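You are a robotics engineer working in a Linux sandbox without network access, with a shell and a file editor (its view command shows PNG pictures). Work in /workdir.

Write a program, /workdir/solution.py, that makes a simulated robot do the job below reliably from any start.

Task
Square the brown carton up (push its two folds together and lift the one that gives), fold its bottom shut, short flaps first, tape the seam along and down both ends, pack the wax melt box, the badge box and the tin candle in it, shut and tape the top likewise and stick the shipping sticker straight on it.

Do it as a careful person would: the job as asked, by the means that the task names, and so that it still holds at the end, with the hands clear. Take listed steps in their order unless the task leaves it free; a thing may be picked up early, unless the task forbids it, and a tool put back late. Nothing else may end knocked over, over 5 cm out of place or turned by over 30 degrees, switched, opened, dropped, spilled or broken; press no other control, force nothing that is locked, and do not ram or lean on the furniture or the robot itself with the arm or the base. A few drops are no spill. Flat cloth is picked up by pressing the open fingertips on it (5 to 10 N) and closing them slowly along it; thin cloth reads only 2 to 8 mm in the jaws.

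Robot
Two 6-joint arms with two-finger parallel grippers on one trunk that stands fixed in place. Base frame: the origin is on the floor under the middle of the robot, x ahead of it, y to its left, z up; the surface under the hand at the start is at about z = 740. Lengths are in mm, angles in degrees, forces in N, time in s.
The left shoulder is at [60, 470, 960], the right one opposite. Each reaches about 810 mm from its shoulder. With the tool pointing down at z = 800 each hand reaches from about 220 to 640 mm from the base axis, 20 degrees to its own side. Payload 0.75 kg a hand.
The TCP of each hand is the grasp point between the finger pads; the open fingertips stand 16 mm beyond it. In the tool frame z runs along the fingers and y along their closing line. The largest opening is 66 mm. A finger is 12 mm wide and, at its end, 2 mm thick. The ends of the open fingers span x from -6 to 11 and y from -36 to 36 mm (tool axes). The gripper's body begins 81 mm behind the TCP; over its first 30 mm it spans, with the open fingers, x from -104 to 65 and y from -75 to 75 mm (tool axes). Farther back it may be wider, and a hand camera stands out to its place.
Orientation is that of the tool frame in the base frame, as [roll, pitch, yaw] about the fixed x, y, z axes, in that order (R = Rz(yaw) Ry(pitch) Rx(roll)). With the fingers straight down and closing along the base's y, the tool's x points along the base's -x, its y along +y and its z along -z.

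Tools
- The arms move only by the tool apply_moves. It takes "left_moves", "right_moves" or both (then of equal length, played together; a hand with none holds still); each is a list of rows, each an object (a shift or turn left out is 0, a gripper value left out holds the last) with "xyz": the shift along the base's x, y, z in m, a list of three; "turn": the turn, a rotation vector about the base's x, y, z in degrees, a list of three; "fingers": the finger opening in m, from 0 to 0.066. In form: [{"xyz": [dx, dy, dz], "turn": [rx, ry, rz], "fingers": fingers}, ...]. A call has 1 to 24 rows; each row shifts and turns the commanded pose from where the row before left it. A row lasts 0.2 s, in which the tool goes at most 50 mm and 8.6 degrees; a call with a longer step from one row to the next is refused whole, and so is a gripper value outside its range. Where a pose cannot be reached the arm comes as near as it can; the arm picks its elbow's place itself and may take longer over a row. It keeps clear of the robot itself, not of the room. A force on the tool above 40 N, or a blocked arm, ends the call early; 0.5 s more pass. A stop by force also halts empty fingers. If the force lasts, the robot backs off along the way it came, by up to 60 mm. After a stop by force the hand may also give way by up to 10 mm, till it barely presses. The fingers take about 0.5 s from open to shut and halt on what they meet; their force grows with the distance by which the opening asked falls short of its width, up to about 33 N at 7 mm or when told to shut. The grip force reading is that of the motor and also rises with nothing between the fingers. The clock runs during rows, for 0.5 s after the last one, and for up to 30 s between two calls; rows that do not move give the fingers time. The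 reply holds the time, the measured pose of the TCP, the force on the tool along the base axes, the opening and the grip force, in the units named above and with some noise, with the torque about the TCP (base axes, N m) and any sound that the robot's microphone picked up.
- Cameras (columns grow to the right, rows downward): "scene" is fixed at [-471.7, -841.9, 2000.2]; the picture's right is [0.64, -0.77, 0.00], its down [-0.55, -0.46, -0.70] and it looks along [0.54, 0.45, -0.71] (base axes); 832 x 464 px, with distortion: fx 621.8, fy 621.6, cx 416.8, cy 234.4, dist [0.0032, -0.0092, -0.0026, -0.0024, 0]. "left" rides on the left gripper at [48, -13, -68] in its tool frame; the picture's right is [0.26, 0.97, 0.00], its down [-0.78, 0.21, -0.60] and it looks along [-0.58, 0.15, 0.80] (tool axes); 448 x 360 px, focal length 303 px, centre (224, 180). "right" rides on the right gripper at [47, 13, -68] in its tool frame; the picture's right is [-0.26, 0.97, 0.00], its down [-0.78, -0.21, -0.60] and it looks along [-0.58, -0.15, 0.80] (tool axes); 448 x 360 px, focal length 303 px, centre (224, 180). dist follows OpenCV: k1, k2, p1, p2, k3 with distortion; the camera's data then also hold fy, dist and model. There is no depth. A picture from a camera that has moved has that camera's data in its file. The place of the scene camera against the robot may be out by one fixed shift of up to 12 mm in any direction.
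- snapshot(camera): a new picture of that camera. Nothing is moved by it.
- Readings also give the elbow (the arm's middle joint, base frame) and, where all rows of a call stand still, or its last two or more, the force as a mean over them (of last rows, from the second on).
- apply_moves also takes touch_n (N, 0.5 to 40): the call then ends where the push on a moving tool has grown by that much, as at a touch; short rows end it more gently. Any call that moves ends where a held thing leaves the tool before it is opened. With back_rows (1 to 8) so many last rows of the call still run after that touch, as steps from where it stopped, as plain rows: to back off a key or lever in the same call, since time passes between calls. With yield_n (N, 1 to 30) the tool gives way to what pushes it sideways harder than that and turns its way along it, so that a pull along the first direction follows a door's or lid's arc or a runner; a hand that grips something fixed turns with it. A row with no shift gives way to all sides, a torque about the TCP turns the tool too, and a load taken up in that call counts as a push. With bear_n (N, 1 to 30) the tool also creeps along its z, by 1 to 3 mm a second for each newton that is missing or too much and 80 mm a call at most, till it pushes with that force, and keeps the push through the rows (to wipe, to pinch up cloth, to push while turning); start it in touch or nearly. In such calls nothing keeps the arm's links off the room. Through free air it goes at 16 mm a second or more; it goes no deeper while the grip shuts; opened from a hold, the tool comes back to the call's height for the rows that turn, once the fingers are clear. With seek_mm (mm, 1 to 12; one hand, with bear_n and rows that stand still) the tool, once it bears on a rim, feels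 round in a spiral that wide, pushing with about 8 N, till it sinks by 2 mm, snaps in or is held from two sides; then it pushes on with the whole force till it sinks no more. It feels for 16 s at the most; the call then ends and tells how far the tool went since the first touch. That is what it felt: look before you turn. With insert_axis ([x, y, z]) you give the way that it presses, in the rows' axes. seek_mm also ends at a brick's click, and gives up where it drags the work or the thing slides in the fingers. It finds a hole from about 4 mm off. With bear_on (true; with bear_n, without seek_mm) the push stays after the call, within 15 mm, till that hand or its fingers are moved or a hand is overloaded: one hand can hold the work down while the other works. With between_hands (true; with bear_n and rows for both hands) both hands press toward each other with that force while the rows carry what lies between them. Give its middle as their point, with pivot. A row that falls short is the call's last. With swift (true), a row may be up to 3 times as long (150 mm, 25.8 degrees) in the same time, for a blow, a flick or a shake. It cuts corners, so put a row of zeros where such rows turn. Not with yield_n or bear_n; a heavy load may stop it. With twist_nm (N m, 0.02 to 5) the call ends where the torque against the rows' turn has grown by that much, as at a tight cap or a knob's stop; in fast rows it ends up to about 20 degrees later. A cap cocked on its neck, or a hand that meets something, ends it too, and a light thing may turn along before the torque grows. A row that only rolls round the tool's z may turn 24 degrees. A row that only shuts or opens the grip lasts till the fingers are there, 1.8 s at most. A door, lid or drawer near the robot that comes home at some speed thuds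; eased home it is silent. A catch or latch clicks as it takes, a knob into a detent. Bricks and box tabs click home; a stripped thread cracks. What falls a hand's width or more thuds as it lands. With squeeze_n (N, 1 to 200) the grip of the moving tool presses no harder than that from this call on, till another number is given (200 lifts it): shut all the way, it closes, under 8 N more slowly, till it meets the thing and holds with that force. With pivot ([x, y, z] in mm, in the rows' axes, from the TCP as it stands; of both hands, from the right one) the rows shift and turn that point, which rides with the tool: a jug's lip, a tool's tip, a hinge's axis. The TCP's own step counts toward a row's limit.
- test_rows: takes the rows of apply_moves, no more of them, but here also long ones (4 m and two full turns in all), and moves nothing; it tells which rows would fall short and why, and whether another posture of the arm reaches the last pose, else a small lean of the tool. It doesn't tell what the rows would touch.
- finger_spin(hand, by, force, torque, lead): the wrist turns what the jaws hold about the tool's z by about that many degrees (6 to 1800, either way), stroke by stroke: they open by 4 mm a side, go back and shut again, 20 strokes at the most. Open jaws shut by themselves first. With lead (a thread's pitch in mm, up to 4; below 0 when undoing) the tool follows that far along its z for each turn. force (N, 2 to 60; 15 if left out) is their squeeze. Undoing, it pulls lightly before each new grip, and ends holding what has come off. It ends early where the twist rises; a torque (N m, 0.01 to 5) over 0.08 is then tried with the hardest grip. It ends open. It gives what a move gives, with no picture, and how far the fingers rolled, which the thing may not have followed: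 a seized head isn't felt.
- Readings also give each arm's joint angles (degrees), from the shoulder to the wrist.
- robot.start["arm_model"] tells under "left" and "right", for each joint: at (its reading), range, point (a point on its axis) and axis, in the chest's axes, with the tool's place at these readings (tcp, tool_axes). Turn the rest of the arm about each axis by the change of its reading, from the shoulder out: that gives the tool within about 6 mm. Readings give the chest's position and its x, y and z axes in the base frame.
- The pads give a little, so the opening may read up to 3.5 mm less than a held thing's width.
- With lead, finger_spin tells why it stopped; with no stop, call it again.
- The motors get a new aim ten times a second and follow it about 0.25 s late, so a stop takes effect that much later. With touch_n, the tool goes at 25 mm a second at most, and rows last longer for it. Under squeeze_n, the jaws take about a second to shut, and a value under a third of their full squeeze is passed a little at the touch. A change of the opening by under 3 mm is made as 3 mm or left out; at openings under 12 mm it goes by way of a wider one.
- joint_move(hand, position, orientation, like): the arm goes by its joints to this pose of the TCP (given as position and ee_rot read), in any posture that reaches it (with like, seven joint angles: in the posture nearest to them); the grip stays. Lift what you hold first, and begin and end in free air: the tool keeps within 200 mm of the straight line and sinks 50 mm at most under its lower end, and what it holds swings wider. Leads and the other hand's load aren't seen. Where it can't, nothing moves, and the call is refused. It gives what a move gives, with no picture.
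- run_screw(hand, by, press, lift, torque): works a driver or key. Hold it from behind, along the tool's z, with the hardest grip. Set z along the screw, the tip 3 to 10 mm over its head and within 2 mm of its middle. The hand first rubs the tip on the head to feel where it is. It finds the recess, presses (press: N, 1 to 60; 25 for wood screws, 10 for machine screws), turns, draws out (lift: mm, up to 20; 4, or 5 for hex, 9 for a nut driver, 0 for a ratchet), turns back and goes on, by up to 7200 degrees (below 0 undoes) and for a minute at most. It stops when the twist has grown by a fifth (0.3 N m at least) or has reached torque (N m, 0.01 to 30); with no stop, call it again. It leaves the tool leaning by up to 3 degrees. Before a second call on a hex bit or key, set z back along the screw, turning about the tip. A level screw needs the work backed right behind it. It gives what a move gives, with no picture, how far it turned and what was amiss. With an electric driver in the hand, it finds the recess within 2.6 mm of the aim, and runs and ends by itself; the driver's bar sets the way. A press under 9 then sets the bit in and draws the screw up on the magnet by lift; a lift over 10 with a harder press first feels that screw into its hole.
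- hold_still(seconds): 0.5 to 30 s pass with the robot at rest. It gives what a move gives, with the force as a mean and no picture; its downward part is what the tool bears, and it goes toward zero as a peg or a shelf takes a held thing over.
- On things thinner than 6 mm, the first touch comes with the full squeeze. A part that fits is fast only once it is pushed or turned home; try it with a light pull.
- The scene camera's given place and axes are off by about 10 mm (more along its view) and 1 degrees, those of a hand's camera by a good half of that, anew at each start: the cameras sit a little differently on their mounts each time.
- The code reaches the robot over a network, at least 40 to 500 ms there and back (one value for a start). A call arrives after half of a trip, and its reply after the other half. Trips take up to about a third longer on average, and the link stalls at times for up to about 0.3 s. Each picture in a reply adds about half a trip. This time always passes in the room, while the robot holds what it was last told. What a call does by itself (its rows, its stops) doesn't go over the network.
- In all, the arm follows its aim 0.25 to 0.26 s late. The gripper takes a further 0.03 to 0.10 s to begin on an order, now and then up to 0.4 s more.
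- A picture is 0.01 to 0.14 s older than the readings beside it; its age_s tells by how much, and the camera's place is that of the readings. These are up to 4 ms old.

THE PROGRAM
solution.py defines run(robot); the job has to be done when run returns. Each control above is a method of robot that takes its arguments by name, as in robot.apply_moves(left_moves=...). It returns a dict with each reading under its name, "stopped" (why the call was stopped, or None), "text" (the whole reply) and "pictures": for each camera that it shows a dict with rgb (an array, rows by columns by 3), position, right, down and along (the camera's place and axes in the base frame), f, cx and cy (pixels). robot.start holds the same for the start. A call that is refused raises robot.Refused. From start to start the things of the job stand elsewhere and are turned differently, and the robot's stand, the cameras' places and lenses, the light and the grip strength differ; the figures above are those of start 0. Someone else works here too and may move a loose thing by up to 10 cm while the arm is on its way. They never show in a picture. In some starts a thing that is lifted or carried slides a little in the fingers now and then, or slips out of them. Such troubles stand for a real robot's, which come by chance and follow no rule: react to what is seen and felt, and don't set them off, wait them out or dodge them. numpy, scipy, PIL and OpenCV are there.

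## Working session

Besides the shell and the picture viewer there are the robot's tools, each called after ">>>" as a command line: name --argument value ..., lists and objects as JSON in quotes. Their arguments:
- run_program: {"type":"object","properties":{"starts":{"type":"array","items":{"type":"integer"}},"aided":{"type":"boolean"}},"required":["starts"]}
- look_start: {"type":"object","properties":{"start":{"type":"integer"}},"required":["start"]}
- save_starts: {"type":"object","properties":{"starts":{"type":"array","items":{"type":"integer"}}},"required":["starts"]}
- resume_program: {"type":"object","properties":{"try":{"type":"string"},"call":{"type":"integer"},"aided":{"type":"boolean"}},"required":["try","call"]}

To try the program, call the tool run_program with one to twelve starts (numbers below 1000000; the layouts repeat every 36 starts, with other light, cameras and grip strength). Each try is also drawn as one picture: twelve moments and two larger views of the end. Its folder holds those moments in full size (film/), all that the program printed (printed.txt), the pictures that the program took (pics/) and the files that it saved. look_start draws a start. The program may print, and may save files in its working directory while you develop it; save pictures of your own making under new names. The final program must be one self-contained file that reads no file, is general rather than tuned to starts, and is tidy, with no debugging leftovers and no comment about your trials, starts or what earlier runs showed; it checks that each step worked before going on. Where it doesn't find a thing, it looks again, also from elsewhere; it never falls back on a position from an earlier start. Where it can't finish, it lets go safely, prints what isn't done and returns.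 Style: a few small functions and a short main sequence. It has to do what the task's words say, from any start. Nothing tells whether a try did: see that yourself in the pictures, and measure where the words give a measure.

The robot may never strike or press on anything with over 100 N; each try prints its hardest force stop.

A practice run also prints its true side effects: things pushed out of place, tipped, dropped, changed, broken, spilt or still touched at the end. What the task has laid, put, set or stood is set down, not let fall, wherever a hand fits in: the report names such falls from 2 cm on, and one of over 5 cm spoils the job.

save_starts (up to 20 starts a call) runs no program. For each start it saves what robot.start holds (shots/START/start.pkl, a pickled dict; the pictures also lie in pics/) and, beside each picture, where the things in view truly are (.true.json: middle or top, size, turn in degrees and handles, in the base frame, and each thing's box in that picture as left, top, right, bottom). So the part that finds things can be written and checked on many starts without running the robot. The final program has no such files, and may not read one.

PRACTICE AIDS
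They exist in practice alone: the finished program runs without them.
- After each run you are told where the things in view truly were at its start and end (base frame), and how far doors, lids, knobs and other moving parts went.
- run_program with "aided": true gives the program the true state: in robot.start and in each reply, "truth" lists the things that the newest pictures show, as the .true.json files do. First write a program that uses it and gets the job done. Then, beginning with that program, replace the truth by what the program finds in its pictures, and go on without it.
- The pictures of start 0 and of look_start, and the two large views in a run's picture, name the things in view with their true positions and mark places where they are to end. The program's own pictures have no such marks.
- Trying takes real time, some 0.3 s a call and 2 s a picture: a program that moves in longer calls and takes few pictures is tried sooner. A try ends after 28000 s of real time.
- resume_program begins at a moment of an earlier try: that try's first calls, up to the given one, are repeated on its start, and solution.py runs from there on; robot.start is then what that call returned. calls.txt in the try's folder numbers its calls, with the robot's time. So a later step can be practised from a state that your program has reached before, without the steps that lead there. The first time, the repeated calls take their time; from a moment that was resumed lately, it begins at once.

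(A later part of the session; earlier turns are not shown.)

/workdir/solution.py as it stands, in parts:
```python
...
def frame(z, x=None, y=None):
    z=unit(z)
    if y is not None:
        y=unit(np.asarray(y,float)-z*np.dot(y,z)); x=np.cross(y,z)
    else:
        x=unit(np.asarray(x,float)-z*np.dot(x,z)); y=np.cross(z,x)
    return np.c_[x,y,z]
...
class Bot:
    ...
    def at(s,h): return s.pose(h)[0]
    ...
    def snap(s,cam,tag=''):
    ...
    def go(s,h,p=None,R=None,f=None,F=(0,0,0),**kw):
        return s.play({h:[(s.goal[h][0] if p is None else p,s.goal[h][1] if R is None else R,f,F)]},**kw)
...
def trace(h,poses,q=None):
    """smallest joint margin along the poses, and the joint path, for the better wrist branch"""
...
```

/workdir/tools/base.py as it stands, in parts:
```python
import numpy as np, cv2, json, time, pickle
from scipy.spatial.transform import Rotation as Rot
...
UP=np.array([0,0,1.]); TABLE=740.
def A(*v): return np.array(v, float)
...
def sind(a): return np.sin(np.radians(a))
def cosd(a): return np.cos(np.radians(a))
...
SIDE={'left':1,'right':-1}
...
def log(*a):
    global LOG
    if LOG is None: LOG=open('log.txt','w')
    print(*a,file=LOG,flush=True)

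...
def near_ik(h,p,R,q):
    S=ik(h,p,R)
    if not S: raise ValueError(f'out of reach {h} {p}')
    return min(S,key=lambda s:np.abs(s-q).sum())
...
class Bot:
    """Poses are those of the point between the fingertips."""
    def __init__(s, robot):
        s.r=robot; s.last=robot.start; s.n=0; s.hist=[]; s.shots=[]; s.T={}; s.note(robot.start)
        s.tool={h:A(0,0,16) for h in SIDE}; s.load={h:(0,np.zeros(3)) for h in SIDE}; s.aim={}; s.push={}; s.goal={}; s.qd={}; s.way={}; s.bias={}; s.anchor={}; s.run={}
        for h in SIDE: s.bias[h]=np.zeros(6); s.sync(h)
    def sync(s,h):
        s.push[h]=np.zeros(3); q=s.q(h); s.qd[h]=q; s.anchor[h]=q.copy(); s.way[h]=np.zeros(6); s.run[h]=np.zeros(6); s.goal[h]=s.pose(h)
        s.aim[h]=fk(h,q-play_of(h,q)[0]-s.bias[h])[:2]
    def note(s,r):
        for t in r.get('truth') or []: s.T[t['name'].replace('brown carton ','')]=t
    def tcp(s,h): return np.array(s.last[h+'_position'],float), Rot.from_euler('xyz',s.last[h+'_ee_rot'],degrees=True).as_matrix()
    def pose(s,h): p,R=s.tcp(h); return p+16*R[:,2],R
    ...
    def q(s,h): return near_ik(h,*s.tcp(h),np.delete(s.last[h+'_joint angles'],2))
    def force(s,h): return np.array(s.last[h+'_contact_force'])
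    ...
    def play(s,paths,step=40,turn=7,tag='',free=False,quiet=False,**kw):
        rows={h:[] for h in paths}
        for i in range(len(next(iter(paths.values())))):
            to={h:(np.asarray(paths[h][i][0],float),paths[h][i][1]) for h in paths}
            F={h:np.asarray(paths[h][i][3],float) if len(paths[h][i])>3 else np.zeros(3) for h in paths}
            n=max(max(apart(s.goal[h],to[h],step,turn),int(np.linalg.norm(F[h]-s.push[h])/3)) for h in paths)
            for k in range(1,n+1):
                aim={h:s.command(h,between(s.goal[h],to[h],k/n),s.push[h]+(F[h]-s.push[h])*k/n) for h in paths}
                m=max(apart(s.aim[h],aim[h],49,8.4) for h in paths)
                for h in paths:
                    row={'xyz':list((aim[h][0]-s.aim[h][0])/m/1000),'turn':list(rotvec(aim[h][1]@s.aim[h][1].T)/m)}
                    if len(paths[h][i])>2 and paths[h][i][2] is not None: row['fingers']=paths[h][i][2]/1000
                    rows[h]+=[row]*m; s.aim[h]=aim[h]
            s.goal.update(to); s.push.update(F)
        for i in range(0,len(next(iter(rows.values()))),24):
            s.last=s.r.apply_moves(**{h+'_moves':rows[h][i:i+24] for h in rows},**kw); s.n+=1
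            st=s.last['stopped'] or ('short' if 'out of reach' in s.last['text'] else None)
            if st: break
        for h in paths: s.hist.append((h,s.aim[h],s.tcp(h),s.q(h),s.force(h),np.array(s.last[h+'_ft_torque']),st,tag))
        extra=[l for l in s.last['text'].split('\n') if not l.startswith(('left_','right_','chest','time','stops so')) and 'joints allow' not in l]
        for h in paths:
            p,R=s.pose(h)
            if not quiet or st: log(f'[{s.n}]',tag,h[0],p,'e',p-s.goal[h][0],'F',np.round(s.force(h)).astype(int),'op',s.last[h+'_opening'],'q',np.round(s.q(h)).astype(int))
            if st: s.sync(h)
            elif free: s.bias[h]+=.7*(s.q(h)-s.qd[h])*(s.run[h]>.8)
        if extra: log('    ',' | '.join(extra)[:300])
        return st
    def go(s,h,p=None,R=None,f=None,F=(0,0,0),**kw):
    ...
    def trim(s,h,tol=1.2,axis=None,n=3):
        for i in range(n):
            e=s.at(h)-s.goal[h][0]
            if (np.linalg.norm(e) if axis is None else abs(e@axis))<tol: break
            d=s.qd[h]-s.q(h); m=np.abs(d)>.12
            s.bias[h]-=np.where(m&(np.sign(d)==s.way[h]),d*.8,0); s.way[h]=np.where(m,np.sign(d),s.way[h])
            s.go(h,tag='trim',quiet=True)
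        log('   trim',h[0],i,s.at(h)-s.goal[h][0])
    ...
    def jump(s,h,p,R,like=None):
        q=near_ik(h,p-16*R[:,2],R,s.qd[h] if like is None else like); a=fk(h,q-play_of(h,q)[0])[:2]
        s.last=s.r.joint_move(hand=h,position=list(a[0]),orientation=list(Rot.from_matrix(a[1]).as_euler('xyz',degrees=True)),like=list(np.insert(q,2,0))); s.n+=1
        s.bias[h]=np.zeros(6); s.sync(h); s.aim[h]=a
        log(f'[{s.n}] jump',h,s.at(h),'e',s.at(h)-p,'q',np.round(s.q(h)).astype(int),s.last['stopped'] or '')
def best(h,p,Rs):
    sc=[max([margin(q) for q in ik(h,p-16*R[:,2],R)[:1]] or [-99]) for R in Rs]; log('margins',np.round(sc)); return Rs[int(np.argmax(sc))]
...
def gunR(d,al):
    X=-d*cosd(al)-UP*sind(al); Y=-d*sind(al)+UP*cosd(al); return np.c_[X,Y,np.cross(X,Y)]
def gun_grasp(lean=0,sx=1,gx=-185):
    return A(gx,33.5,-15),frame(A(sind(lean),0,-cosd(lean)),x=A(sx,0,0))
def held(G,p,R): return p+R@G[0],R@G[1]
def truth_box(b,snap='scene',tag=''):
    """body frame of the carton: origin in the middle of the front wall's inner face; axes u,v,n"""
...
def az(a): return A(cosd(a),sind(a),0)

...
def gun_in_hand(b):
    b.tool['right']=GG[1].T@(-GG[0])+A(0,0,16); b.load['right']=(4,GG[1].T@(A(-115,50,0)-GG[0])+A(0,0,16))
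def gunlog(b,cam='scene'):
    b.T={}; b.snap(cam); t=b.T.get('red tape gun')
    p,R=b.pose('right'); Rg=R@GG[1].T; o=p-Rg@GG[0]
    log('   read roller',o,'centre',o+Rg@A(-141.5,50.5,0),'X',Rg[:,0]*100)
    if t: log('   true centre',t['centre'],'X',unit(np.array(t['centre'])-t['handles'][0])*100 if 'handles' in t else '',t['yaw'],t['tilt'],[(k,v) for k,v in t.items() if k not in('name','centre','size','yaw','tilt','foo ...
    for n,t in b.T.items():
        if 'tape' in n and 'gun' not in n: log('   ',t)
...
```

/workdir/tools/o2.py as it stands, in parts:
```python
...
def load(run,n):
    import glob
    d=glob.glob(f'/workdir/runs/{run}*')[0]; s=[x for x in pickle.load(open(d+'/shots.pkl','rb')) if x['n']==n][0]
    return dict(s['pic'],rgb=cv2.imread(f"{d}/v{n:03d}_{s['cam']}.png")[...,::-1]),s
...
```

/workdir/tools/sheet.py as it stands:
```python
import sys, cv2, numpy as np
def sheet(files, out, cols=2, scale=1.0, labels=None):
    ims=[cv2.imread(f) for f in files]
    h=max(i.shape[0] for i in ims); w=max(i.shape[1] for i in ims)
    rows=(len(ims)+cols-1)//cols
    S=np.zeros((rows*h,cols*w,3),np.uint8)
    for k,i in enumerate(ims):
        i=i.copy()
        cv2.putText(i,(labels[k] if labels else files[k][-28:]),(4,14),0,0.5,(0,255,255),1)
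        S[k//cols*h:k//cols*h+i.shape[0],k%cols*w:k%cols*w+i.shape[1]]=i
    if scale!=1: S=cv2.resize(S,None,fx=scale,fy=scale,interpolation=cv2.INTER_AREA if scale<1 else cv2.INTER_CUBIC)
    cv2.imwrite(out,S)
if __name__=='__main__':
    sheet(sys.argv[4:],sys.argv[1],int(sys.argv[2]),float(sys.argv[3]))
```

```bash
cd /workdir; tools/lg | cut -c1-220 | grep -v "read roller" | head -50; python3 tools/show.py - 3 440 all
```

```text
[1] r [581.6 -58.9 1048.4] e [1.9 0.3 -5.8] F [1 0 -6] op 21.6 q [21 44 59 92 65 80]
 trim r 2 [-2.4 0.6 6.1]
 [5] snap left bbf=90 fbf=90 ftf=-2 lbf=90 ltf=0 lw=90 rbf=90 rtf=-0 rw=90 ([384.0, -142.0, 866.0], -4.0, 90)
 true centre [594.0, -78.0, 1022.0] X [12.6 -9.5 -98.8] -127.0 85 []
[6] r [562.8 -54.8 1015.8] e [3.1 3.1 -38.5] F [17 7 -10] op 21.6 q [22 42 67 92 64 77]
 roller [123.7 -2.9 -85.4]
[7] r [557.5 -57.4 997.8] e [6.8 -0.1 -56.4] F [-3 -2 -5] op 21.6 q [22 42 70 92 63 73]
 stopped in row 2 (right hand): the arm was blocked; the commanded pose is now the measured one
 roller [120.5 -9.2 -103.4]
 [8] snap scene bbf=88 bw=90 fbf=88 ftf=-1 lbf=90 lw=90 rbf=90 rw=90 ([384.0, -143.0, 866.0], -4.0, 90)
 true centre [573.0, -78.0, 960.0] X [7.4 -13.8 -98.8] -129.0 82 []
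[9] r [547.9 -51.7 1053.8] e [-2.9 5.7 -0.4] F [4 0 -6] op 21.6 q [23 38 69 94 64 74]
 roller [119.9 8.3 -51.1]
 [10] snap scene bbf=87 bw=90 fbf=87 ftf=-0 lbf=90 lw=90 rbf=90 rw=90 ([384.0, -144.0, 866.0], -4.0, 90)
 true centre [566.0, -70.0, 1015.0] X [13.7 -7.4 -98.8] -124.0 86 []
[11] r [546.9 -51.3 1079.9] e [-3.8 6. 0.7] F [6 0 -7] op 21.6 q [23 37 67 92 64 78]
 roller [119.4 9.2 -25.2]
 [12] snap scene bbf=86 bw=90 fbf=86 lbf=90 lw=90 rbf=90 rw=90 ([383.0, -144.0, 866.0], -4.0, 90)
 true centre [565.0, -69.0, 1042.0] X [14.7 -6.3 -98.7] -123.0 86 []
[13] r [538.7 -47.9 1106.1] e [-5.6 9. 0.6] F [4 0 -6] op 21.6 q [24 34 67 92 63 81]
 roller [111.6 13. 0.9]
 [14] snap left bbf=86 bw=90 fbf=86 lbf=89 lw=90 rbf=89 rw=90 ([383.0, -145.0, 866.0], -4.0, 90)
 true centre [557.0, -66.0, 1068.0] X [14.7 -6.3 -98.7] -121.0 87 []
[15] r [500.2 -52.5 1116.4] e [1. 1.5 -4.1] F [5 1 -2] op 21.6 q [26 25 79 92 60 67]
 roller [108.9 0.8 7.9]
 [16] snap left bbf=86 bw=90 fbf=85 lbf=89 lw=90 rbf=89 rw=90 ([383.0, -145.0, 866.0], -4.0, 90)
 true centre [526.0, -72.0, 1082.0] X [31.8 -10.6 -94.2] -33.0 85 []
 [17] snap scene bbf=86 fbf=85 ftf=0 lbf=89 lw=90 rbf=89 rtf=-0 rw=90 ([383.0, -145.0, 866.0], -4.0, 90)
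 box o [383.1 -143. 866.3] c [388.1 -68.1 866.2] u az -3.7 uz 0.00 vz -1.00 th 89.9
[18] r [459.9 -63.1 1111.8] e [15.4 -12.6 -8. ] F [9 1 -2] op 21.9 q [27 16 93 96 57 52]
 roller [98.6 -15. 5.8]
 [19] snap left bbf=85 fbf=86 ftf=0 lbf=90 lw=87 rbf=90 rtf=-0 rw=87 ([375.0, -145.0, 866.0], -3.0, 90)
 true centre [492.0, -83.0, 1082.0] X [47.2 -13.6 -87.1] -22.0 85 []
 [20] snap scene bbf=85 fbf=86 ftf=0 lbf=90 lw=87 rtf=-0 rw=87 ([375.0, -145.0, 866.0], -3.0, 90)
 box o [375.3 -143.4 866.3] c [382.9 -68.8 866.2] u az -3.2 uz 0.00 vz -1.00 th 87.4
time: 334.4
left_position: [343.6, -65.4, 942.6]
left_ee_rot: [-179.9, 40.0, 144.6]
left_contact_force: [-1.0, 0.3, 2.3]
left_ft_torque: [0.05, -0.08, -0.02]
left_opening: 65.5
left_grip_force: 0.3
left_joint angles: [68.7, 31.6, 0.0, 75.7, -31.6, 42.1, 51.2]
left_elbow: [135.0, 275.9, 1184.1]
right_position: [458.2, -78.9, 1113.4]
right_ee_rot: [106.9, -70.2, 157.8]
right_contact_force: [9.0, 0.9, -2.0]
right_ft_torque: [-0.1, -0.72, 0.08]
right_opening: 21.9
right_grip_force: 32.7
```

View /workdir/view/a.png

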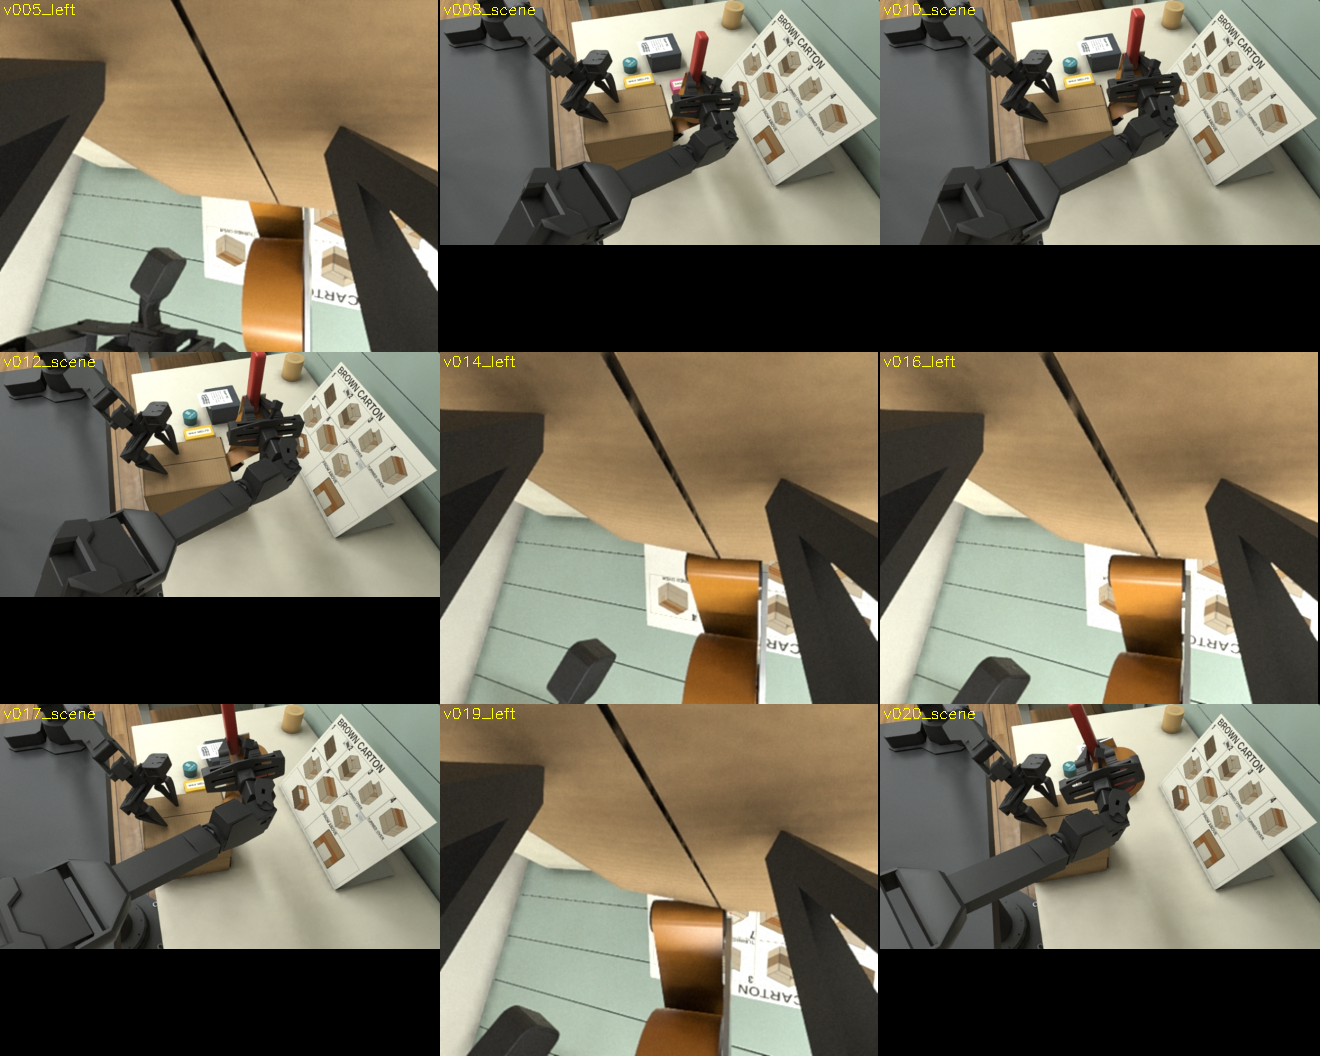

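```bash
cd /workdir; cat > tools/e35.py <<'E'
GG=gun_grasp(5,-1,-185); GG=(GG[0]+A(0,0,-4),GG[1])
def run(robot):
    b=Bot(robot); gun_in_hand(b); b.sync('right')
    u=az(-3.7); w=np.cross(UP,u); c=A(388.9,-65.9,920.5)
    d=-u; G=lambda a,z,al,F=(0,0,0):(*held(GG,c+a*u+z*UP,gunR(d,al)),None,F)
    def st(): log('   aim',b.aim['right'][0],'tcp',b.tcp('right')[0],'qcmd',near_ik('right',*b.aim['right'],b.q('right')),'q',b.q('right'),b.last['right_ft_torque'],b.last['time'],[l for l in b.last['text'].split('\n') if not l.startswith(('left_','right_','chest','time'))])
    def mv(*P,tag='',step=8):
        b.play({'right':list(P)},step=step,turn=4,tag=tag); p,R=b.pose('right'); o=p-R@GG[1].T@GG[0]-c; log('    roller',A(o@u,o@w,o[2])); st()
    b.play({'right':[G(150,-50,92)]},free=True); st(); b.trim('right'); st(); gunlog(b,'left')
    for a in (145,140,135,130,126): mv(G(a,-50,92))
    for i in range(3): b.last=robot.hold_still(seconds=2); st(); log(b.force('right'))
    gunlog(b)
E
cat tools/base.py tools/e35.py > solution.py
```

```text
(no output)
```

>>> resume_program --try "047_start33" --call 253 --aided true

```text
start 33: the program ran to its end; ended at 334 s after 14 calls; force stops 0; side effects: order carton back bottom is still touched; order carton front bottom is still touched; order gun is still touched; picture: runs/050_start33/film.png
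truly, at the start (base frame, mm): brown carton middle [469.0, -5.0, 742.0], turned -90.0 degrees; wax melt box middle [469.0, 180.0, 756.0], turned 0.0 degrees; brown carton inside top [424.0, -5.0, 818.0], turned -90.0 degrees; badge box middle [612.0, 133.0, 754.0], turned 179.0 degrees; tin candle middle [457.0, 272.0, 758.0], turned 40.0 degrees; shipping sticker middle [554.0, 290.0, 815.0], turned -90.0 degrees; brown carton front bottom flap middle [380.0, -5.0, 742.0], turned to 0.0 degrees (shut 90.0, open 0.0); brown carton back bottom flap middle [380.0, -155.0, 751.0], turned to 0.0 degrees (shut 90.0, open 0.0); brown carton left bottom flap middle [384.0, 25.0, 748.0], turned to 0.0 degrees (shut 90.0, open 0.0); label feeder middle [580.0, 290.0, 777.0], turned -90.0 degrees; brown carton right bottom flap middle [384.0, -185.0, 744.0], turned to -0.0 degrees (shut 90.0, open 0.0); brown carton left wall middle [469.0, 25.0, 748.0], turned to 2.0 degrees (shut 90.0, open 0.0); brown carton back wall middle [469.0, -155.0, 751.0], turned to 178.0 degrees (shut 90.0, open 0.0); brown carton right wall middle [469.0, -185.0, 744.0], turned to 2.0 degrees (shut 90.0, open 0.0); brown carton left top flap middle [554.0, 25.0, 748.0], turned to 0.0 degrees (shut 90.0, open 0.0); brown carton front top flap middle [558.0, -5.0, 742.0], turned to 0.0 degrees (shut 90.0, open 0.0)
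truly, at the end (base frame, mm): brown carton middle [384.0, -142.0, 866.0], turned -4.0 degrees; wax melt box middle [469.0, 180.0, 756.0], turned 0.0 degrees; brown carton inside top [389.0, -65.0, 911.0], turned -4.0 degrees; badge box middle [612.0, 133.0, 754.0], turned 179.0 degrees; tin candle middle [457.0, 272.0, 758.0], turned 40.0 degrees; shipping sticker middle [554.0, 290.0, 815.0], turned -90.0 degrees; brown carton left bottom flap middle [320.0, -61.0, 913.0], turned to 90.0 degrees (shut 90.0, open 0.0); brown carton back bottom flap middle [392.0, -27.0, 917.0], turned to 90.3 degrees (shut 90.0, open 0.0); brown carton front bottom flap middle [386.0, -104.0, 917.0], turned to 90.3 degrees (shut 90.0, open 0.0); red tape gun middle [570.0, -76.0, 1022.0], turned -129.0 degrees; brown carton left wall middle [282.0, -58.0, 866.0], turned to 89.8 degrees (shut 90.0, open 0.0); brown carton back wall middle [394.0, 11.0, 866.0], turned to 90.2 degrees (shut 90.0, open 0.0); brown carton right bottom flap middle [458.0, -70.0, 913.0], turned to 90.0 degrees (shut 90.0, open 0.0); brown carton right wall middle [496.0, -72.0, 866.0], turned to 89.8 degrees (shut 90.0, open 0.0); brown carton front top flap middle [384.0, -143.0, 778.0], turned to -1.7 degrees (shut 90.0, open 0.0); leaflet middle [848.0, -80.0, 873.0], turned -90.0 degrees
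truly, parts that move: brown carton front bottom flap turns from 90 (shut) to 0 (open) degrees: 0 at the start, 0 to 90.3 on the way, 90.3 at the end; brown carton back bottom flap turns from 90 (shut) to 0 (open) degrees: 0 at the start, 0 to 90.3 on the way, 90.3 at the end; brown carton left bottom flap turns from 90 (shut) to 0 (open) degrees: 0 at the start, 0 to 90 on the way, 90 at the end; brown carton right bottom flap turns from 90 (shut) to 0 (open) degrees: -0 at the start, -0 to 90 on the way, 90 at the end; brown carton left wall turns from 90 (shut) to 0 (open) degrees: 2 at the start, 2 to 89.9 on the way, 89.8 at the end; brown carton back wall turns from 90 (shut) to 0 (open) degrees: 178 at the start, 90.1 to 178 on the way, 90.2 at the end; brown carton right wall turns from 90 (shut) to 0 (open) degrees: 2 at the start, 2 to 89.9 on the way, 89.8 at the end; brown carton left top flap turns from 90 (shut) to 0 (open) degrees: 0 at the start, 0 to 0 on the way, 0 at the end
```

```bash
cd /workdir; tools/lg | cut -c1-330 | grep -v "read roller" | head -50
```

```text
[1] r [581.6 -59.2 1048.2] e [1.9 0. -6.1] F [2 1 -6] op 21.6 q [21 44 60 92 65 80]
 aim [575. -75.5 1095.5] tcp [580.5 -75.1 1049.2] qcmd [21.3 40.7 57.8 91.3 64.7 80.8] q [21.1 44.2 59.6 92.3 64.8 80.1] [0.03, 0.09, 0.05] 320.0 ["right joints allow a turn about the tool's z of: [90.0, -250.0]", 'stops so far: 3, the hardest at 40 N']
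 trim r 2 [-1.6 0.4 3.9]
 aim [575. -74.6 1079.1] tcp [577.1 -74.7 1059.6] qcmd [21.3 41.9 57.6 89.5 65.2 81.6] q [21.3 42.9 58.8 89.8 64.8 81. ] [-0.03, 0.1, 0.0] 322.4 ["right joints allow a turn about the tool's z of: [90.0, -250.0]", 'stops so far: 3, the hardest at 40 N']
 [5] snap left bbf=90 bw=90 fbf=90 ftf=-2 lbf=90 lw=90 rbf=90 rw=90 ([384.0, -142.0, 866.0], -4.0, 90)
 true centre [594.0, -78.0, 1020.0] X [11.6 -9.5 -98.9] -128.0 85 []
[6] r [573.9 -59.6 1057.8] e [-0.8 -0.7 3.5] F [7 2 -4] op 21.6 q [21 42 61 90 65 80]
 roller [144.9 -1.5 -46.5]
 aim [567.9 -75.9 1099. ] tcp [573. -75.5 1059.2] qcmd [21.5 38.9 59.6 90. 64.5 80.6] q [21.3 42. 60.5 90.1 64.9 80.4] [-0.02, 0.09, 0.07] 323.2 ["right joints allow a turn about the tool's z of: [90.0, -250.0]", 'stops so far: 3, the hardest at 40 N']
[7] r [568.2 -58.3 1058.1] e [-1.5 0.3 3.8] F [7 3 -5] op 21.6 q [22 41 62 91 65 79]
 roller [139.2 -0.7 -46.2]
 aim [563. -75.6 1098.6] tcp [567.3 -74.2 1059.5] qcmd [21.7 37.8 61.6 90.5 64.3 79.6] q [21.7 41. 62.5 90.6 64.6 79.4] [-0.02, 0.08, 0.11] 324.0 ["right joints allow a turn about the tool's z of: [90.0, -250.0]", 'stops so far: 3, the hardest at 40 N']
[8] r [563.2 -58.2 1058.3] e [-1.5 0. 4.1] F [7 3 -5] op 21.6 q [22 40 64 91 64 78]
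 roller [134.2 -0.6 -46. ]
 aim [558. -75.2 1098.2] tcp [562.3 -74.1 1059.7] qcmd [22. 36.8 63.5 90.9 64.1 78.6] q [21.9 39.9 64.4 91.2 64.5 78.4] [-0.02, 0.07, 0.11] 324.8 ["right joints allow a turn about the tool's z of: [90.0, -250.0]", 'stops so far: 3, the hardest at 40 N']
[9] r [558.5 -57.5 1057.4] e [-1.2 0.4 3.2] F [6 2 -5] op 21.6 q [22 39 66 92 64 77]
 roller [129.7 -0.2 -47. ]
 aim [553.1 -74.9 1097.8] tcp [557.6 -73.4 1058.8] qcmd [22.2 35.8 65.3 91.4 63.9 77.7] q [22.1 39. 66.2 91.6 64.2 77.3] [-0.01, 0.07, 0.11] 325.5 ["right joints allow a turn about the tool's z of: [90.0, -250.0]", 'stops so far: 3, the hardest at 40 N']
[10] r [554.4 -57. 1058.4] e [-1.3 0.7 4.2] F [6 3 -5] op 21.6 q [22 38 68 92 64 77]
 roller [125.7 0. -46. ]
 aim [549.2 -74.6 1097.4] tcp [553.5 -72.9 1059.8] qcmd [22.4 35. 66.7 91.8 63.7 77. ] q [22.4 38.1 67.6 92. 63.9 76.7] [0.0, 0.09, 0.09] 326.3 ["right joints allow a turn about the tool's z of: [100.0, -250.0]", 'stops so far: 3, the hardest at 40 N']
 aim [549.2 -74.6 1097.4] tcp [553. -72.8 1060.3] qcmd [22.4 35. 66.7 91.8 63.7 77. ] q [22.4 38. 67.7 92. 63.9 76.7] [-0.03, 0.04, 0.07] 328.8 ['stops so far: 3, the hardest at 40 N']
[6.2 3.2 -5.2]
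 aim [549.2 -74.6 1097.4] tcp [552.9 -72.8 1060.8] qcmd [22.4 35. 66.7 91.8 63.7 77. ] q [22.4 37.9 67.7 92. 63.9 76.8] [-0.01, 0.08, 0.09] 331.4 ['stops so far: 3, the hardest at 40 N']
[5.3 2.4 -4.4]
 aim [549.2 -74.6 1097.4] tcp [552.6 -72.7 1061.4] qcmd [22.4 35. 66.7 91.8 63.7 77. ] q [22.4 37.9 67.8 91.9 63.9 76.8] [-0.01, 0.06, 0.07] 333.9 ['stops so far: 3, the hardest at 40 N']
[4.8 1.2 -5.6]
 [11] snap scene bbf=90 bw=90 fbf=90 ftf=-2 lbf=90 lw=90 rbf=90 rw=90 ([384.0, -142.0, 866.0], -4.0, 90)
 true centre [570.0, -76.0, 1022.0] X [11.6 -9.5 -98.9] -129.0 85 []
```

```bash
cd /workdir; python3 - <<'E'
s=open('tools/base.py').read()
s=s.replace("""        for h in SIDE: s.bias[h]=np.zeros(6); s.sync(h)
""","""        for h in SIDE: s.bias[h]=np.zeros(6); s.sync(h)
        s.states={}
        if STATE: s.__dict__.update(pickle.loads(base64.b64decode(STATE)))
    def keep(s):
        s.states[round(s.last['time'],1)]=pickle.dumps({k:v for k,v in s.__dict__.items() if k not in('r','last','n','hist','shots','states','T')})
        pickle.dump(s.states,open('states.pkl','wb'))
""")
s=s.replace("import numpy as np, cv2, json, time, pickle","import numpy as np, cv2, json, time, pickle, base64")
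s=s.replace("""        if extra: log('    ',' | '.join(extra)[:300])
        return st""","""        if st and 'measured one' in s.last['text']:
            for h in SIDE: s.sync(h)
        if extra: log('    ',' | '.join(extra)[:300])
        s.keep()
        return st""")
s=s.replace("""s.last['stopped'] or '')
def best""","""s.last['stopped'] or ''); s.keep()
def best""")
open('tools/base.py','w').write(s)
open('tools/mk','w').write('''#!/usr/bin/env python3
# usage: mk eN [run call]  builds solution.py, with the Bot's state at that call of that run
import sys,glob,pickle,base64,os
st=None
if len(sys.argv)>2:
    d=glob.glob(f'/workdir/runs/{sys.argv[2]}*')[0]; L=[l.split() for l in open(d+'/calls.txt') if l[0].isdigit()]
    call=int(sys.argv[3]) if len(sys.argv)>3 else int(L[-1][0]); t=float([l for l in L if int(l[0])==call][0][1])
    nxt=[float(l[1]) for l in L if int(l[0])>call]
    S=pickle.load(open(d+'/states.pkl','rb')); k=max(x for x in S if x<=t+.25); print('call',call,'time',t,'state of',k); st=base64.b64encode(S[k]).decode()
open('/workdir/solution.py','w').write(f'STATE={st!r}\\n'+open('/workdir/tools/base.py').read()+'\\n'+open(f'/workdir/tools/{sys.argv[1]}.py').read())
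''')
E
chmod +x tools/mk; head -3 runs/050_start33/calls.txt; tail -16 runs/050_start33/calls.txt | cut -c1-100
cat > tools/e36.py <<'E'
GG=gun_grasp(3,-1,-185); GG=(GG[0]+A(0,0,-4),GG[1])
def run(robot):
    b=Bot(robot); gun_in_hand(b)
    p,R=b.tcp('right'); robot.apply_moves(right_moves=[{'xyz':[0,0,0]}])
    b.aim['right']=(b.aim['right'][0]+A(0,0,8),b.aim['right'][1])
    u=az(-3.7); w=np.cross(UP,u); c=A(388.9,-65.9,920.5)
    d=-u; G=lambda a,z,al,F=(0,0,0):(*held(GG,c+a*u+z*UP,gunR(d,al)),None,F)
    def mv(*P,tag='',step=5,**kw):
        b.play({'right':list(P)},step=step,turn=3,tag=tag,**kw); p,R=b.pose('right'); o=p-R@GG[1].T@GG[0]-c; log('    roller',A(o@u,o@w,o[2]),b.last['right_ft_torque'])
    mv(G(145,-50,92),free=True); mv(G(137,-50,92),free=True); mv(G(130,-50,92),free=True); gunlog(b,'left')
    mv(G(121,-50,92,-3*u)); mv(G(121,-50,92,-6*u)); gunlog(b)
    mv(G(121,-25,92,-6*u))
    mv(G(121,0,90,-6*u)); gunlog(b,'left')
    for a in (30,60,90): mv(G(108.5+14*cosd(a),14*sind(a),90-a/9,-5*(u*cosd(a)+UP*sind(a))))
    gunlog(b,'left')
    mv(G(90,13,78,-6*UP)); mv(G(65,13,75,-6*UP)); gunlog(b,'left'); truth_box(b)
E
tools/mk e36
```

```text
1 0.1 s snapshot
2 1.3 s joint_move
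3 1.4 s snapshot
252 318.8 s snapshot
253 319.2 s snapshot
254 320.0 s apply_moves
255 320.8 s apply_moves
256 321.6 s apply_moves
257 322.4 s apply_moves
258 322.4 s snapshot
259 323.2 s apply_moves
260 324.0 s apply_moves
261 324.8 s apply_moves
262 325.5 s apply_moves
263 326.3 s apply_moves
264 328.8 s hold_still
265 331.4 s hold_still
266 333.9 s hold_still
267 334.0 s snapshot
```

>>> resume_program --try "047_start33" --call 253 --aided true

```text
start 33: the program ran to its end; ended at 336 s after 19 calls; force stops 0; side effects: order carton back bottom is still touched; order carton front bottom is still touched; order gun is still touched; picture: runs/051_start33/film.png
truly, at the start (base frame, mm): brown carton middle [469.0, -5.0, 742.0], turned -90.0 degrees; wax melt box middle [469.0, 180.0, 756.0], turned 0.0 degrees; brown carton inside top [424.0, -5.0, 818.0], turned -90.0 degrees; badge box middle [612.0, 133.0, 754.0], turned 179.0 degrees; tin candle middle [457.0, 272.0, 758.0], turned 40.0 degrees; shipping sticker middle [554.0, 290.0, 815.0], turned -90.0 degrees; brown carton front bottom flap middle [380.0, -5.0, 742.0], turned to 0.0 degrees (shut 90.0, open 0.0); brown carton back bottom flap middle [380.0, -155.0, 751.0], turned to 0.0 degrees (shut 90.0, open 0.0); brown carton left bottom flap middle [384.0, 25.0, 748.0], turned to 0.0 degrees (shut 90.0, open 0.0); label feeder middle [580.0, 290.0, 777.0], turned -90.0 degrees; brown carton right bottom flap middle [384.0, -185.0, 744.0], turned to -0.0 degrees (shut 90.0, open 0.0); brown carton left wall middle [469.0, 25.0, 748.0], turned to 2.0 degrees (shut 90.0, open 0.0); brown carton back wall middle [469.0, -155.0, 751.0], turned to 178.0 degrees (shut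 90.0, open 0.0); brown carton right wall middle [469.0, -185.0, 744.0], turned to 2.0 degrees (shut 90.0, open 0.0); brown carton left top flap middle [554.0, 25.0, 748.0], turned to 0.0 degrees (shut 90.0, open 0.0); brown carton front top flap middle [558.0, -5.0, 742.0], turned to 0.0 degrees (shut 90.0, open 0.0)
truly, at the end (base frame, mm): brown carton middle [384.0, -142.0, 866.0], turned -4.0 degrees; wax melt box middle [469.0, 180.0, 756.0], turned 0.0 degrees; brown carton inside top [389.0, -65.0, 911.0], turned -4.0 degrees; badge box middle [612.0, 133.0, 754.0], turned 179.0 degrees; tin candle middle [457.0, 272.0, 758.0], turned 40.0 degrees; shipping sticker middle [554.0, 290.0, 815.0], turned -90.0 degrees; brown carton left bottom flap middle [320.0, -61.0, 913.0], turned to 90.0 degrees (shut 90.0, open 0.0); brown carton back bottom flap middle [392.0, -27.0, 917.0], turned to 90.3 degrees (shut 90.0, open 0.0); brown carton front bottom flap middle [386.0, -104.0, 917.0], turned to 90.3 degrees (shut 90.0, open 0.0); red tape gun middle [468.0, -70.0, 1080.0], turned -21.0 degrees; brown carton right wall middle [496.0, -72.0, 866.0], turned to 89.8 degrees (shut 90.0, open 0.0); brown carton front top flap middle [384.0, -143.0, 778.0], turned to -1.8 degrees (shut 90.0, open 0.0); brown carton right top flap middle [496.0, -72.0, 781.0], turned to -0.0 degrees (shut 90.0, open 0.0); label feeder middle [580.0, 290.0, 777.0], turned -90.0 degrees
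truly, parts that move: brown carton front bottom flap turns from 90 (shut) to 0 (open) degrees: 0 at the start, 0 to 90.3 on the way, 90.3 at the end; brown carton back bottom flap turns from 90 (shut) to 0 (open) degrees: 0 at the start, 0 to 90.3 on the way, 90.3 at the end; brown carton left bottom flap turns from 90 (shut) to 0 (open) degrees: 0 at the start, 0 to 90 on the way, 90 at the end; brown carton right bottom flap turns from 90 (shut) to 0 (open) degrees: -0 at the start, -0 to 90 on the way, 90 at the end; brown carton left wall turns from 90 (shut) to 0 (open) degrees: 2 at the start, 2 to 89.9 on the way, 89.8 at the end; brown carton back wall turns from 90 (shut) to 0 (open) degrees: 178 at the start, 90.1 to 178 on the way, 90.2 at the end; brown carton right wall turns from 90 (shut) to 0 (open) degrees: 2 at the start, 2 to 89.9 on the way, 89.8 at the end; brown carton left top flap turns from 90 (shut) to 0 (open) degrees: 0 at the start, 0 to 0 on the way, 0 at the end
```

```bash
cd /workdir; tools/lg | cut -c1-200 | grep -v "read roller" | head -50; python3 tools/show.py - 3 440 all
```

```text
[1] r [575.2 -58.1 1042.8] e [0.5 0.7 -11.4] F [7 4 -5] op 21.6 q [21 44 63 96 65 75]
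 roller [141.9 5.3 -61. ] [0.06, 0.07, 0.06]
[2] r [566.6 -58.1 1051.2] e [-0.1 0.3 -3.1] F [7 3 -6] op 21.6 q [22 41 65 95 65 76]
 roller [135.1 1.4 -52.8] [0.04, 0.07, 0.08]
[3] r [559.6 -57.8 1054.5] e [-0.1 0.2 0.3] F [7 4 -5] op 21.6 q [22 40 67 95 65 75]
 roller [128.4 0.5 -49.4] [-0.05, 0.08, 0.1]
 [4] snap left bbf=90 bw=90 fbf=90 ftf=-2 lbf=90 lw=90 rbf=90 rw=90 ([384.0, -142.0, 866.0], -4.0, 90)
 true centre [575.0, -76.0, 1016.0] X [9.5 -6.3 -99.3] -150.0 87 []
[5] r [549.2 -56.1 1055.8] e [-1.6 1.2 1.6] F [8 2 -6] op 21.6 q [23 38 71 96 64 72]
 heard: rip
 roller [123.1 1.7 -49.2] [0.0, -0.3, 0.04]
[6] r [546.3 -53.2 1055.8] e [-4.4 4.1 1.5] F [9 2 -6] op 21.6 q [23 38 71 96 64 72]
 roller [120.3 4.6 -49.4] [-0.19, -0.58, -0.02]
 [7] snap scene bbf=90 bw=90 fbf=90 ftf=-2 lbf=90 lw=90 rbf=90 rw=90 ([384.0, -142.0, 866.0], -4.0, 90)
 true centre [565.0, -71.0, 1017.0] X [14.7 -5.3 -98.8] -128.0 87 []
[8] r [543.8 -51.8 1077.2] e [-6.9 5.5 -2. ] F [5 1 -6] op 21.6 q [23 36 69 94 64 74]
 roller [120.2 5.5 -28.3] [0.05, -0.59, -0.02]
[9] r [525.6 -39. 1110.4] e [-18.7 17.9 4.9] F [4 2 -5] op 21.6 q [25 33 68 93 64 81]
 roller [94.6 17.5 6.1] [0.01, 0.05, 0.05]
 [10] snap left bbf=90 bw=90 fbf=90 ftf=-2 lbf=90 lw=90 rbf=90 rw=90 ([384.0, -142.0, 866.0], -4.0, 90)
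 true centre [543.0, -56.0, 1071.0] X [12.5 -5.2 -99.1] -143.0 88 []
[11] r [518.6 -43.2 1110.6] e [-14.5 13. -3.5] F [6 2 -4] op 21.6 q [25 31 72 93 63 76]
 roller [100.2 11.8 4.2] [0.0, 0.08, 0.07]
[12] r [510.3 -49.7 1111.6] e [-6.8 5.5 -8.7] F [6 2 -4] op 21.6 q [25 28 76 94 62 70]
 roller [105.6 2.9 3.9] [-0.02, 0.08, 0.09]
[13] r [499.5 -55.3 1110.7] e [0.2 -1.3 -11.8] F [6 3 -4] op 21.6 q [25 25 81 94 61 65]
 roller [108.5 -5.8 2.7] [-0.03, 0.14, 0.05]
 [14] snap left bbf=90 bw=90 fbf=90 ftf=-2 lbf=90 lw=90 rbf=90 rw=90 ([384.0, -142.0, 866.0], -4.0, 90)
 true centre [525.0, -74.0, 1076.0] X [32.4 -9.4 -94.1] -31.0 85 []
[15] r [473.8 -54.4 1112.7] e [-0.5 -2. -8.7] F [5 2 -3] op 21.6 q [27 20 88 96 59 59]
 roller [90.3 -5.1 4.7] [0.0, 0.09, 0.05]
[16] r [438.7 -51.8 1112.7] e [-0.8 -1.6 -8.2] F [4 2 -4] op 21.6 q [29 15 96 99 57 53]
 roller [64.2 -5.2 5.2] [-0.01, 0.11, 0.08]
 [17] snap left bbf=90 bw=90 fbf=90 ftf=-2 lbf=90 lw=90 rbf=90 rw=90 ([384.0, -142.0, 866.0], -4.0, 90)
 true centre [468.0, -70.0, 1080.0] X [39.8 -9.4 -91.2] -21.0 86 []
 [18] snap scene bbf=90 fbf=90 ftf=-2 lbf=90 rtf=-0 rw=90 ([384.0, -142.0, 866.0], -4.0, 90)
 box o [384.1 -140. 866.4] c [389.1 -65.2 866.2] u az -3.6 uz 0.00 vz -1.00 th 89.8
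```

View /workdir/view/a.png

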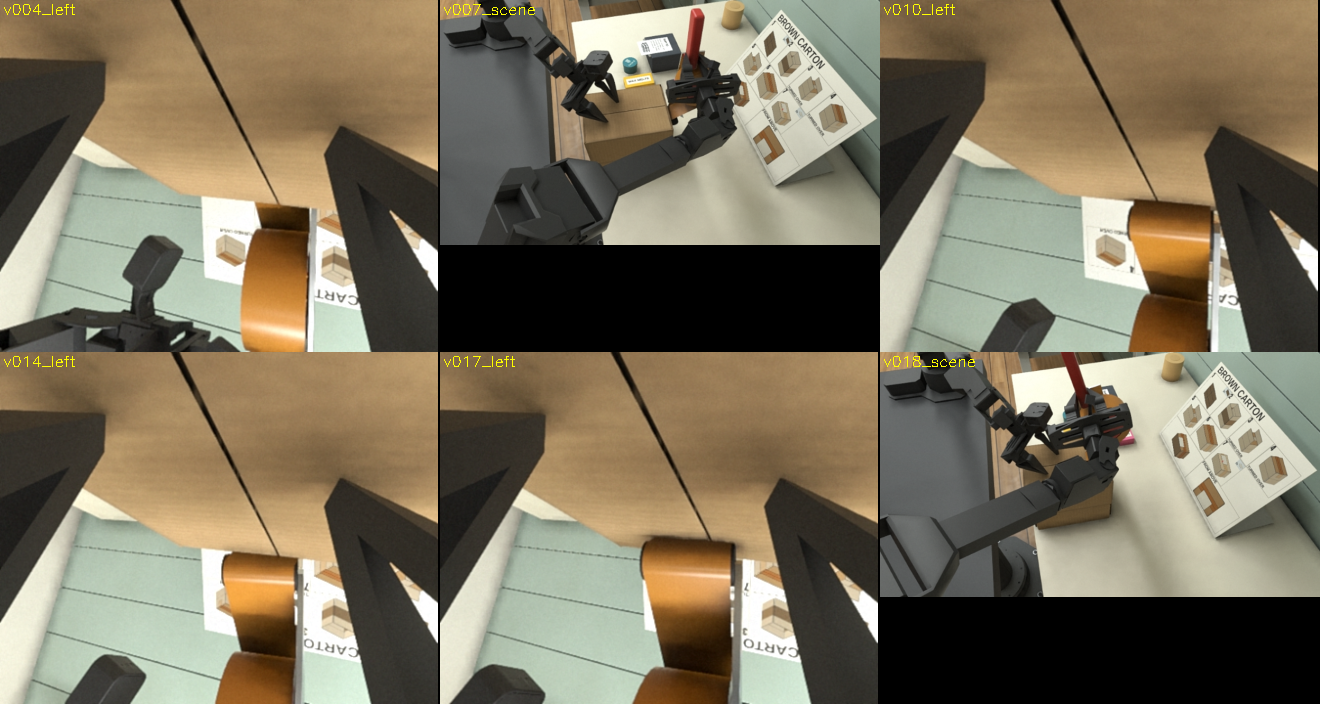

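```bash
cd /workdir
cat > tools/e37.py <<'E'
GG=gun_grasp(3,-1,-185); GG=(GG[0]+A(0,0,-4),GG[1])
def run(robot):
    b=Bot(robot)
    u=az(-3.7); w=np.cross(UP,u); c=A(388.9,-65.9,920.5)
    d=-u; G=lambda a,z,al,F=(0,0,0):(*held(GG,c+a*u+z*UP+8*w,gunR(d,al)),None,F)
    def mv(*P,tag='',step=5,**kw):
        b.play({'right':list(P)},step=step,turn=3,tag=tag,**kw); p,R=b.pose('right'); o=p-R@GG[1].T@GG[0]-c; log('    roller',A(o@u,o@w,o[2]),b.last['right_ft_torque'])
    mv(G(65,8,70,-6*UP)); mv(G(65,4,65,-8*UP)); gunlog(b,'left')
    mv(G(45,4,65,-10*UP)); gunlog(b,'left')
    b.go('left',b.at('left')+A(-15,10,15)); truth_box(b)
    RL=frame(-w*sind(50)-UP*cosd(50),x=-w)
    m,Q=trace('left',[b.goal['left'],(c-30*u+55*w+40*UP,RL)],b.q('left')); log(m,Q[-1])
    b.go('left',c-60*u+60*w+60*UP,free=True);b.go('left',c-10*u+58*w+40*UP,RL,free=True); b.snap('left')
    b.go('left',c-10*u+58*w+2*UP,F=-12*UP,step=8); b.snap('left')
    mv(G(0,4,55,-8*UP),step=8); mv(G(-50,4,48,-8*UP),step=8); gunlog(b,'left');  mv(G(-100,4,42,-8*UP),step=8); gunlog(b,'left'); truth_box(b)
E
tools/mk e37 051
```

```text
call 272 time 336.2 state of 336.1
```

>>> resume_program --try "051_start33" --call 272 --aided true

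```text
start 33: the program ran to its end; ended at 356 s after 18 calls; force stops 0; side effects: order carton back bottom is still touched; order gun is still touched; picture: runs/052_start33/film.png
truly, at the start (base frame, mm): brown carton middle [469.0, -5.0, 742.0], turned -90.0 degrees; wax melt box middle [469.0, 180.0, 756.0], turned 0.0 degrees; brown carton inside top [424.0, -5.0, 818.0], turned -90.0 degrees; badge box middle [612.0, 133.0, 754.0], turned 179.0 degrees; tin candle middle [457.0, 272.0, 758.0], turned 40.0 degrees; shipping sticker middle [554.0, 290.0, 815.0], turned -90.0 degrees; brown carton front bottom flap middle [380.0, -5.0, 742.0], turned to 0.0 degrees (shut 90.0, open 0.0); brown carton back bottom flap middle [380.0, -155.0, 751.0], turned to 0.0 degrees (shut 90.0, open 0.0); brown carton left bottom flap middle [384.0, 25.0, 748.0], turned to 0.0 degrees (shut 90.0, open 0.0); label feeder middle [580.0, 290.0, 777.0], turned -90.0 degrees; brown carton right bottom flap middle [384.0, -185.0, 744.0], turned to -0.0 degrees (shut 90.0, open 0.0); brown carton left wall middle [469.0, 25.0, 748.0], turned to 2.0 degrees (shut 90.0, open 0.0); brown carton back wall middle [469.0, -155.0, 751.0], turned to 178.0 degrees (shut 90.0, open 0.0); brown carton right wall middle [469.0, -185.0, 744.0], turned to 2.0 degrees (shut 90.0, open 0.0); brown carton left top flap middle [554.0, 25.0, 748.0], turned to 0.0 degrees (shut 90.0, open 0.0); brown carton front top flap middle [558.0, -5.0, 742.0], turned to 0.0 degrees (shut 90.0, open 0.0)
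truly, at the end (base frame, mm): brown carton middle [363.0, -117.0, 866.0], turned -8.0 degrees; wax melt box middle [469.0, 180.0, 756.0], turned 0.0 degrees; brown carton inside top [373.0, -41.0, 911.0], turned -8.0 degrees; badge box middle [612.0, 133.0, 754.0], turned 179.0 degrees; tin candle middle [457.0, 272.0, 758.0], turned 40.0 degrees; shipping sticker middle [554.0, 290.0, 815.0], turned -90.0 degrees; brown carton back bottom flap middle [379.0, -3.0, 916.0], turned to 90.3 degrees (shut 90.0, open 0.0); brown carton back wall middle [384.0, 35.0, 866.0], turned to 90.2 degrees (shut 90.0, open 0.0); red tape gun middle [225.0, -42.0, 1064.0], turned -8.0 degrees; brown carton right bottom flap middle [441.0, -50.0, 913.0], turned to 90.0 degrees (shut 90.0, open 0.0); brown carton front bottom flap middle [368.0, -79.0, 917.0], turned to 90.3 degrees (shut 90.0, open 0.0); brown carton left bottom flap middle [305.0, -32.0, 913.0], turned to 90.0 degrees (shut 90.0, open 0.0); brown carton right wall middle [479.0, -56.0, 866.0], turned to 89.8 degrees (shut 90.0, open 0.0); brown carton left wall middle [268.0, -26.0, 866.0], turned to 89.8 degrees (shut 90.0, open 0.0); brown carton right top flap middle [479.0, -56.0, 781.0], turned to -0.0 degrees (shut 90.0, open 0.0); brown carton left top flap middle [267.0, -27.0, 781.0], turned to 0.0 degrees (shut 90.0, open 0.0)
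truly, parts that move: brown carton front bottom flap turns from 90 (shut) to 0 (open) degrees: 0 at the start, 0 to 90.3 on the way, 90.3 at the end; brown carton back bottom flap turns from 90 (shut) to 0 (open) degrees: 0 at the start, 0 to 90.3 on the way, 90.3 at the end; brown carton left bottom flap turns from 90 (shut) to 0 (open) degrees: 0 at the start, 0 to 90 on the way, 90 at the end; brown carton right bottom flap turns from 90 (shut) to 0 (open) degrees: -0 at the start, -0 to 90 on the way, 90 at the end; brown carton left wall turns from 90 (shut) to 0 (open) degrees: 2 at the start, 2 to 89.9 on the way, 89.8 at the end; brown carton back wall turns from 90 (shut) to 0 (open) degrees: 178 at the start, 90.1 to 178 on the way, 90.2 at the end; brown carton right wall turns from 90 (shut) to 0 (open) degrees: 2 at the start, 2 to 89.9 on the way, 89.8 at the end; brown carton left top flap turns from 90 (shut) to 0 (open) degrees: 0 at the start, 0 to 0 on the way, 0 at the end
```

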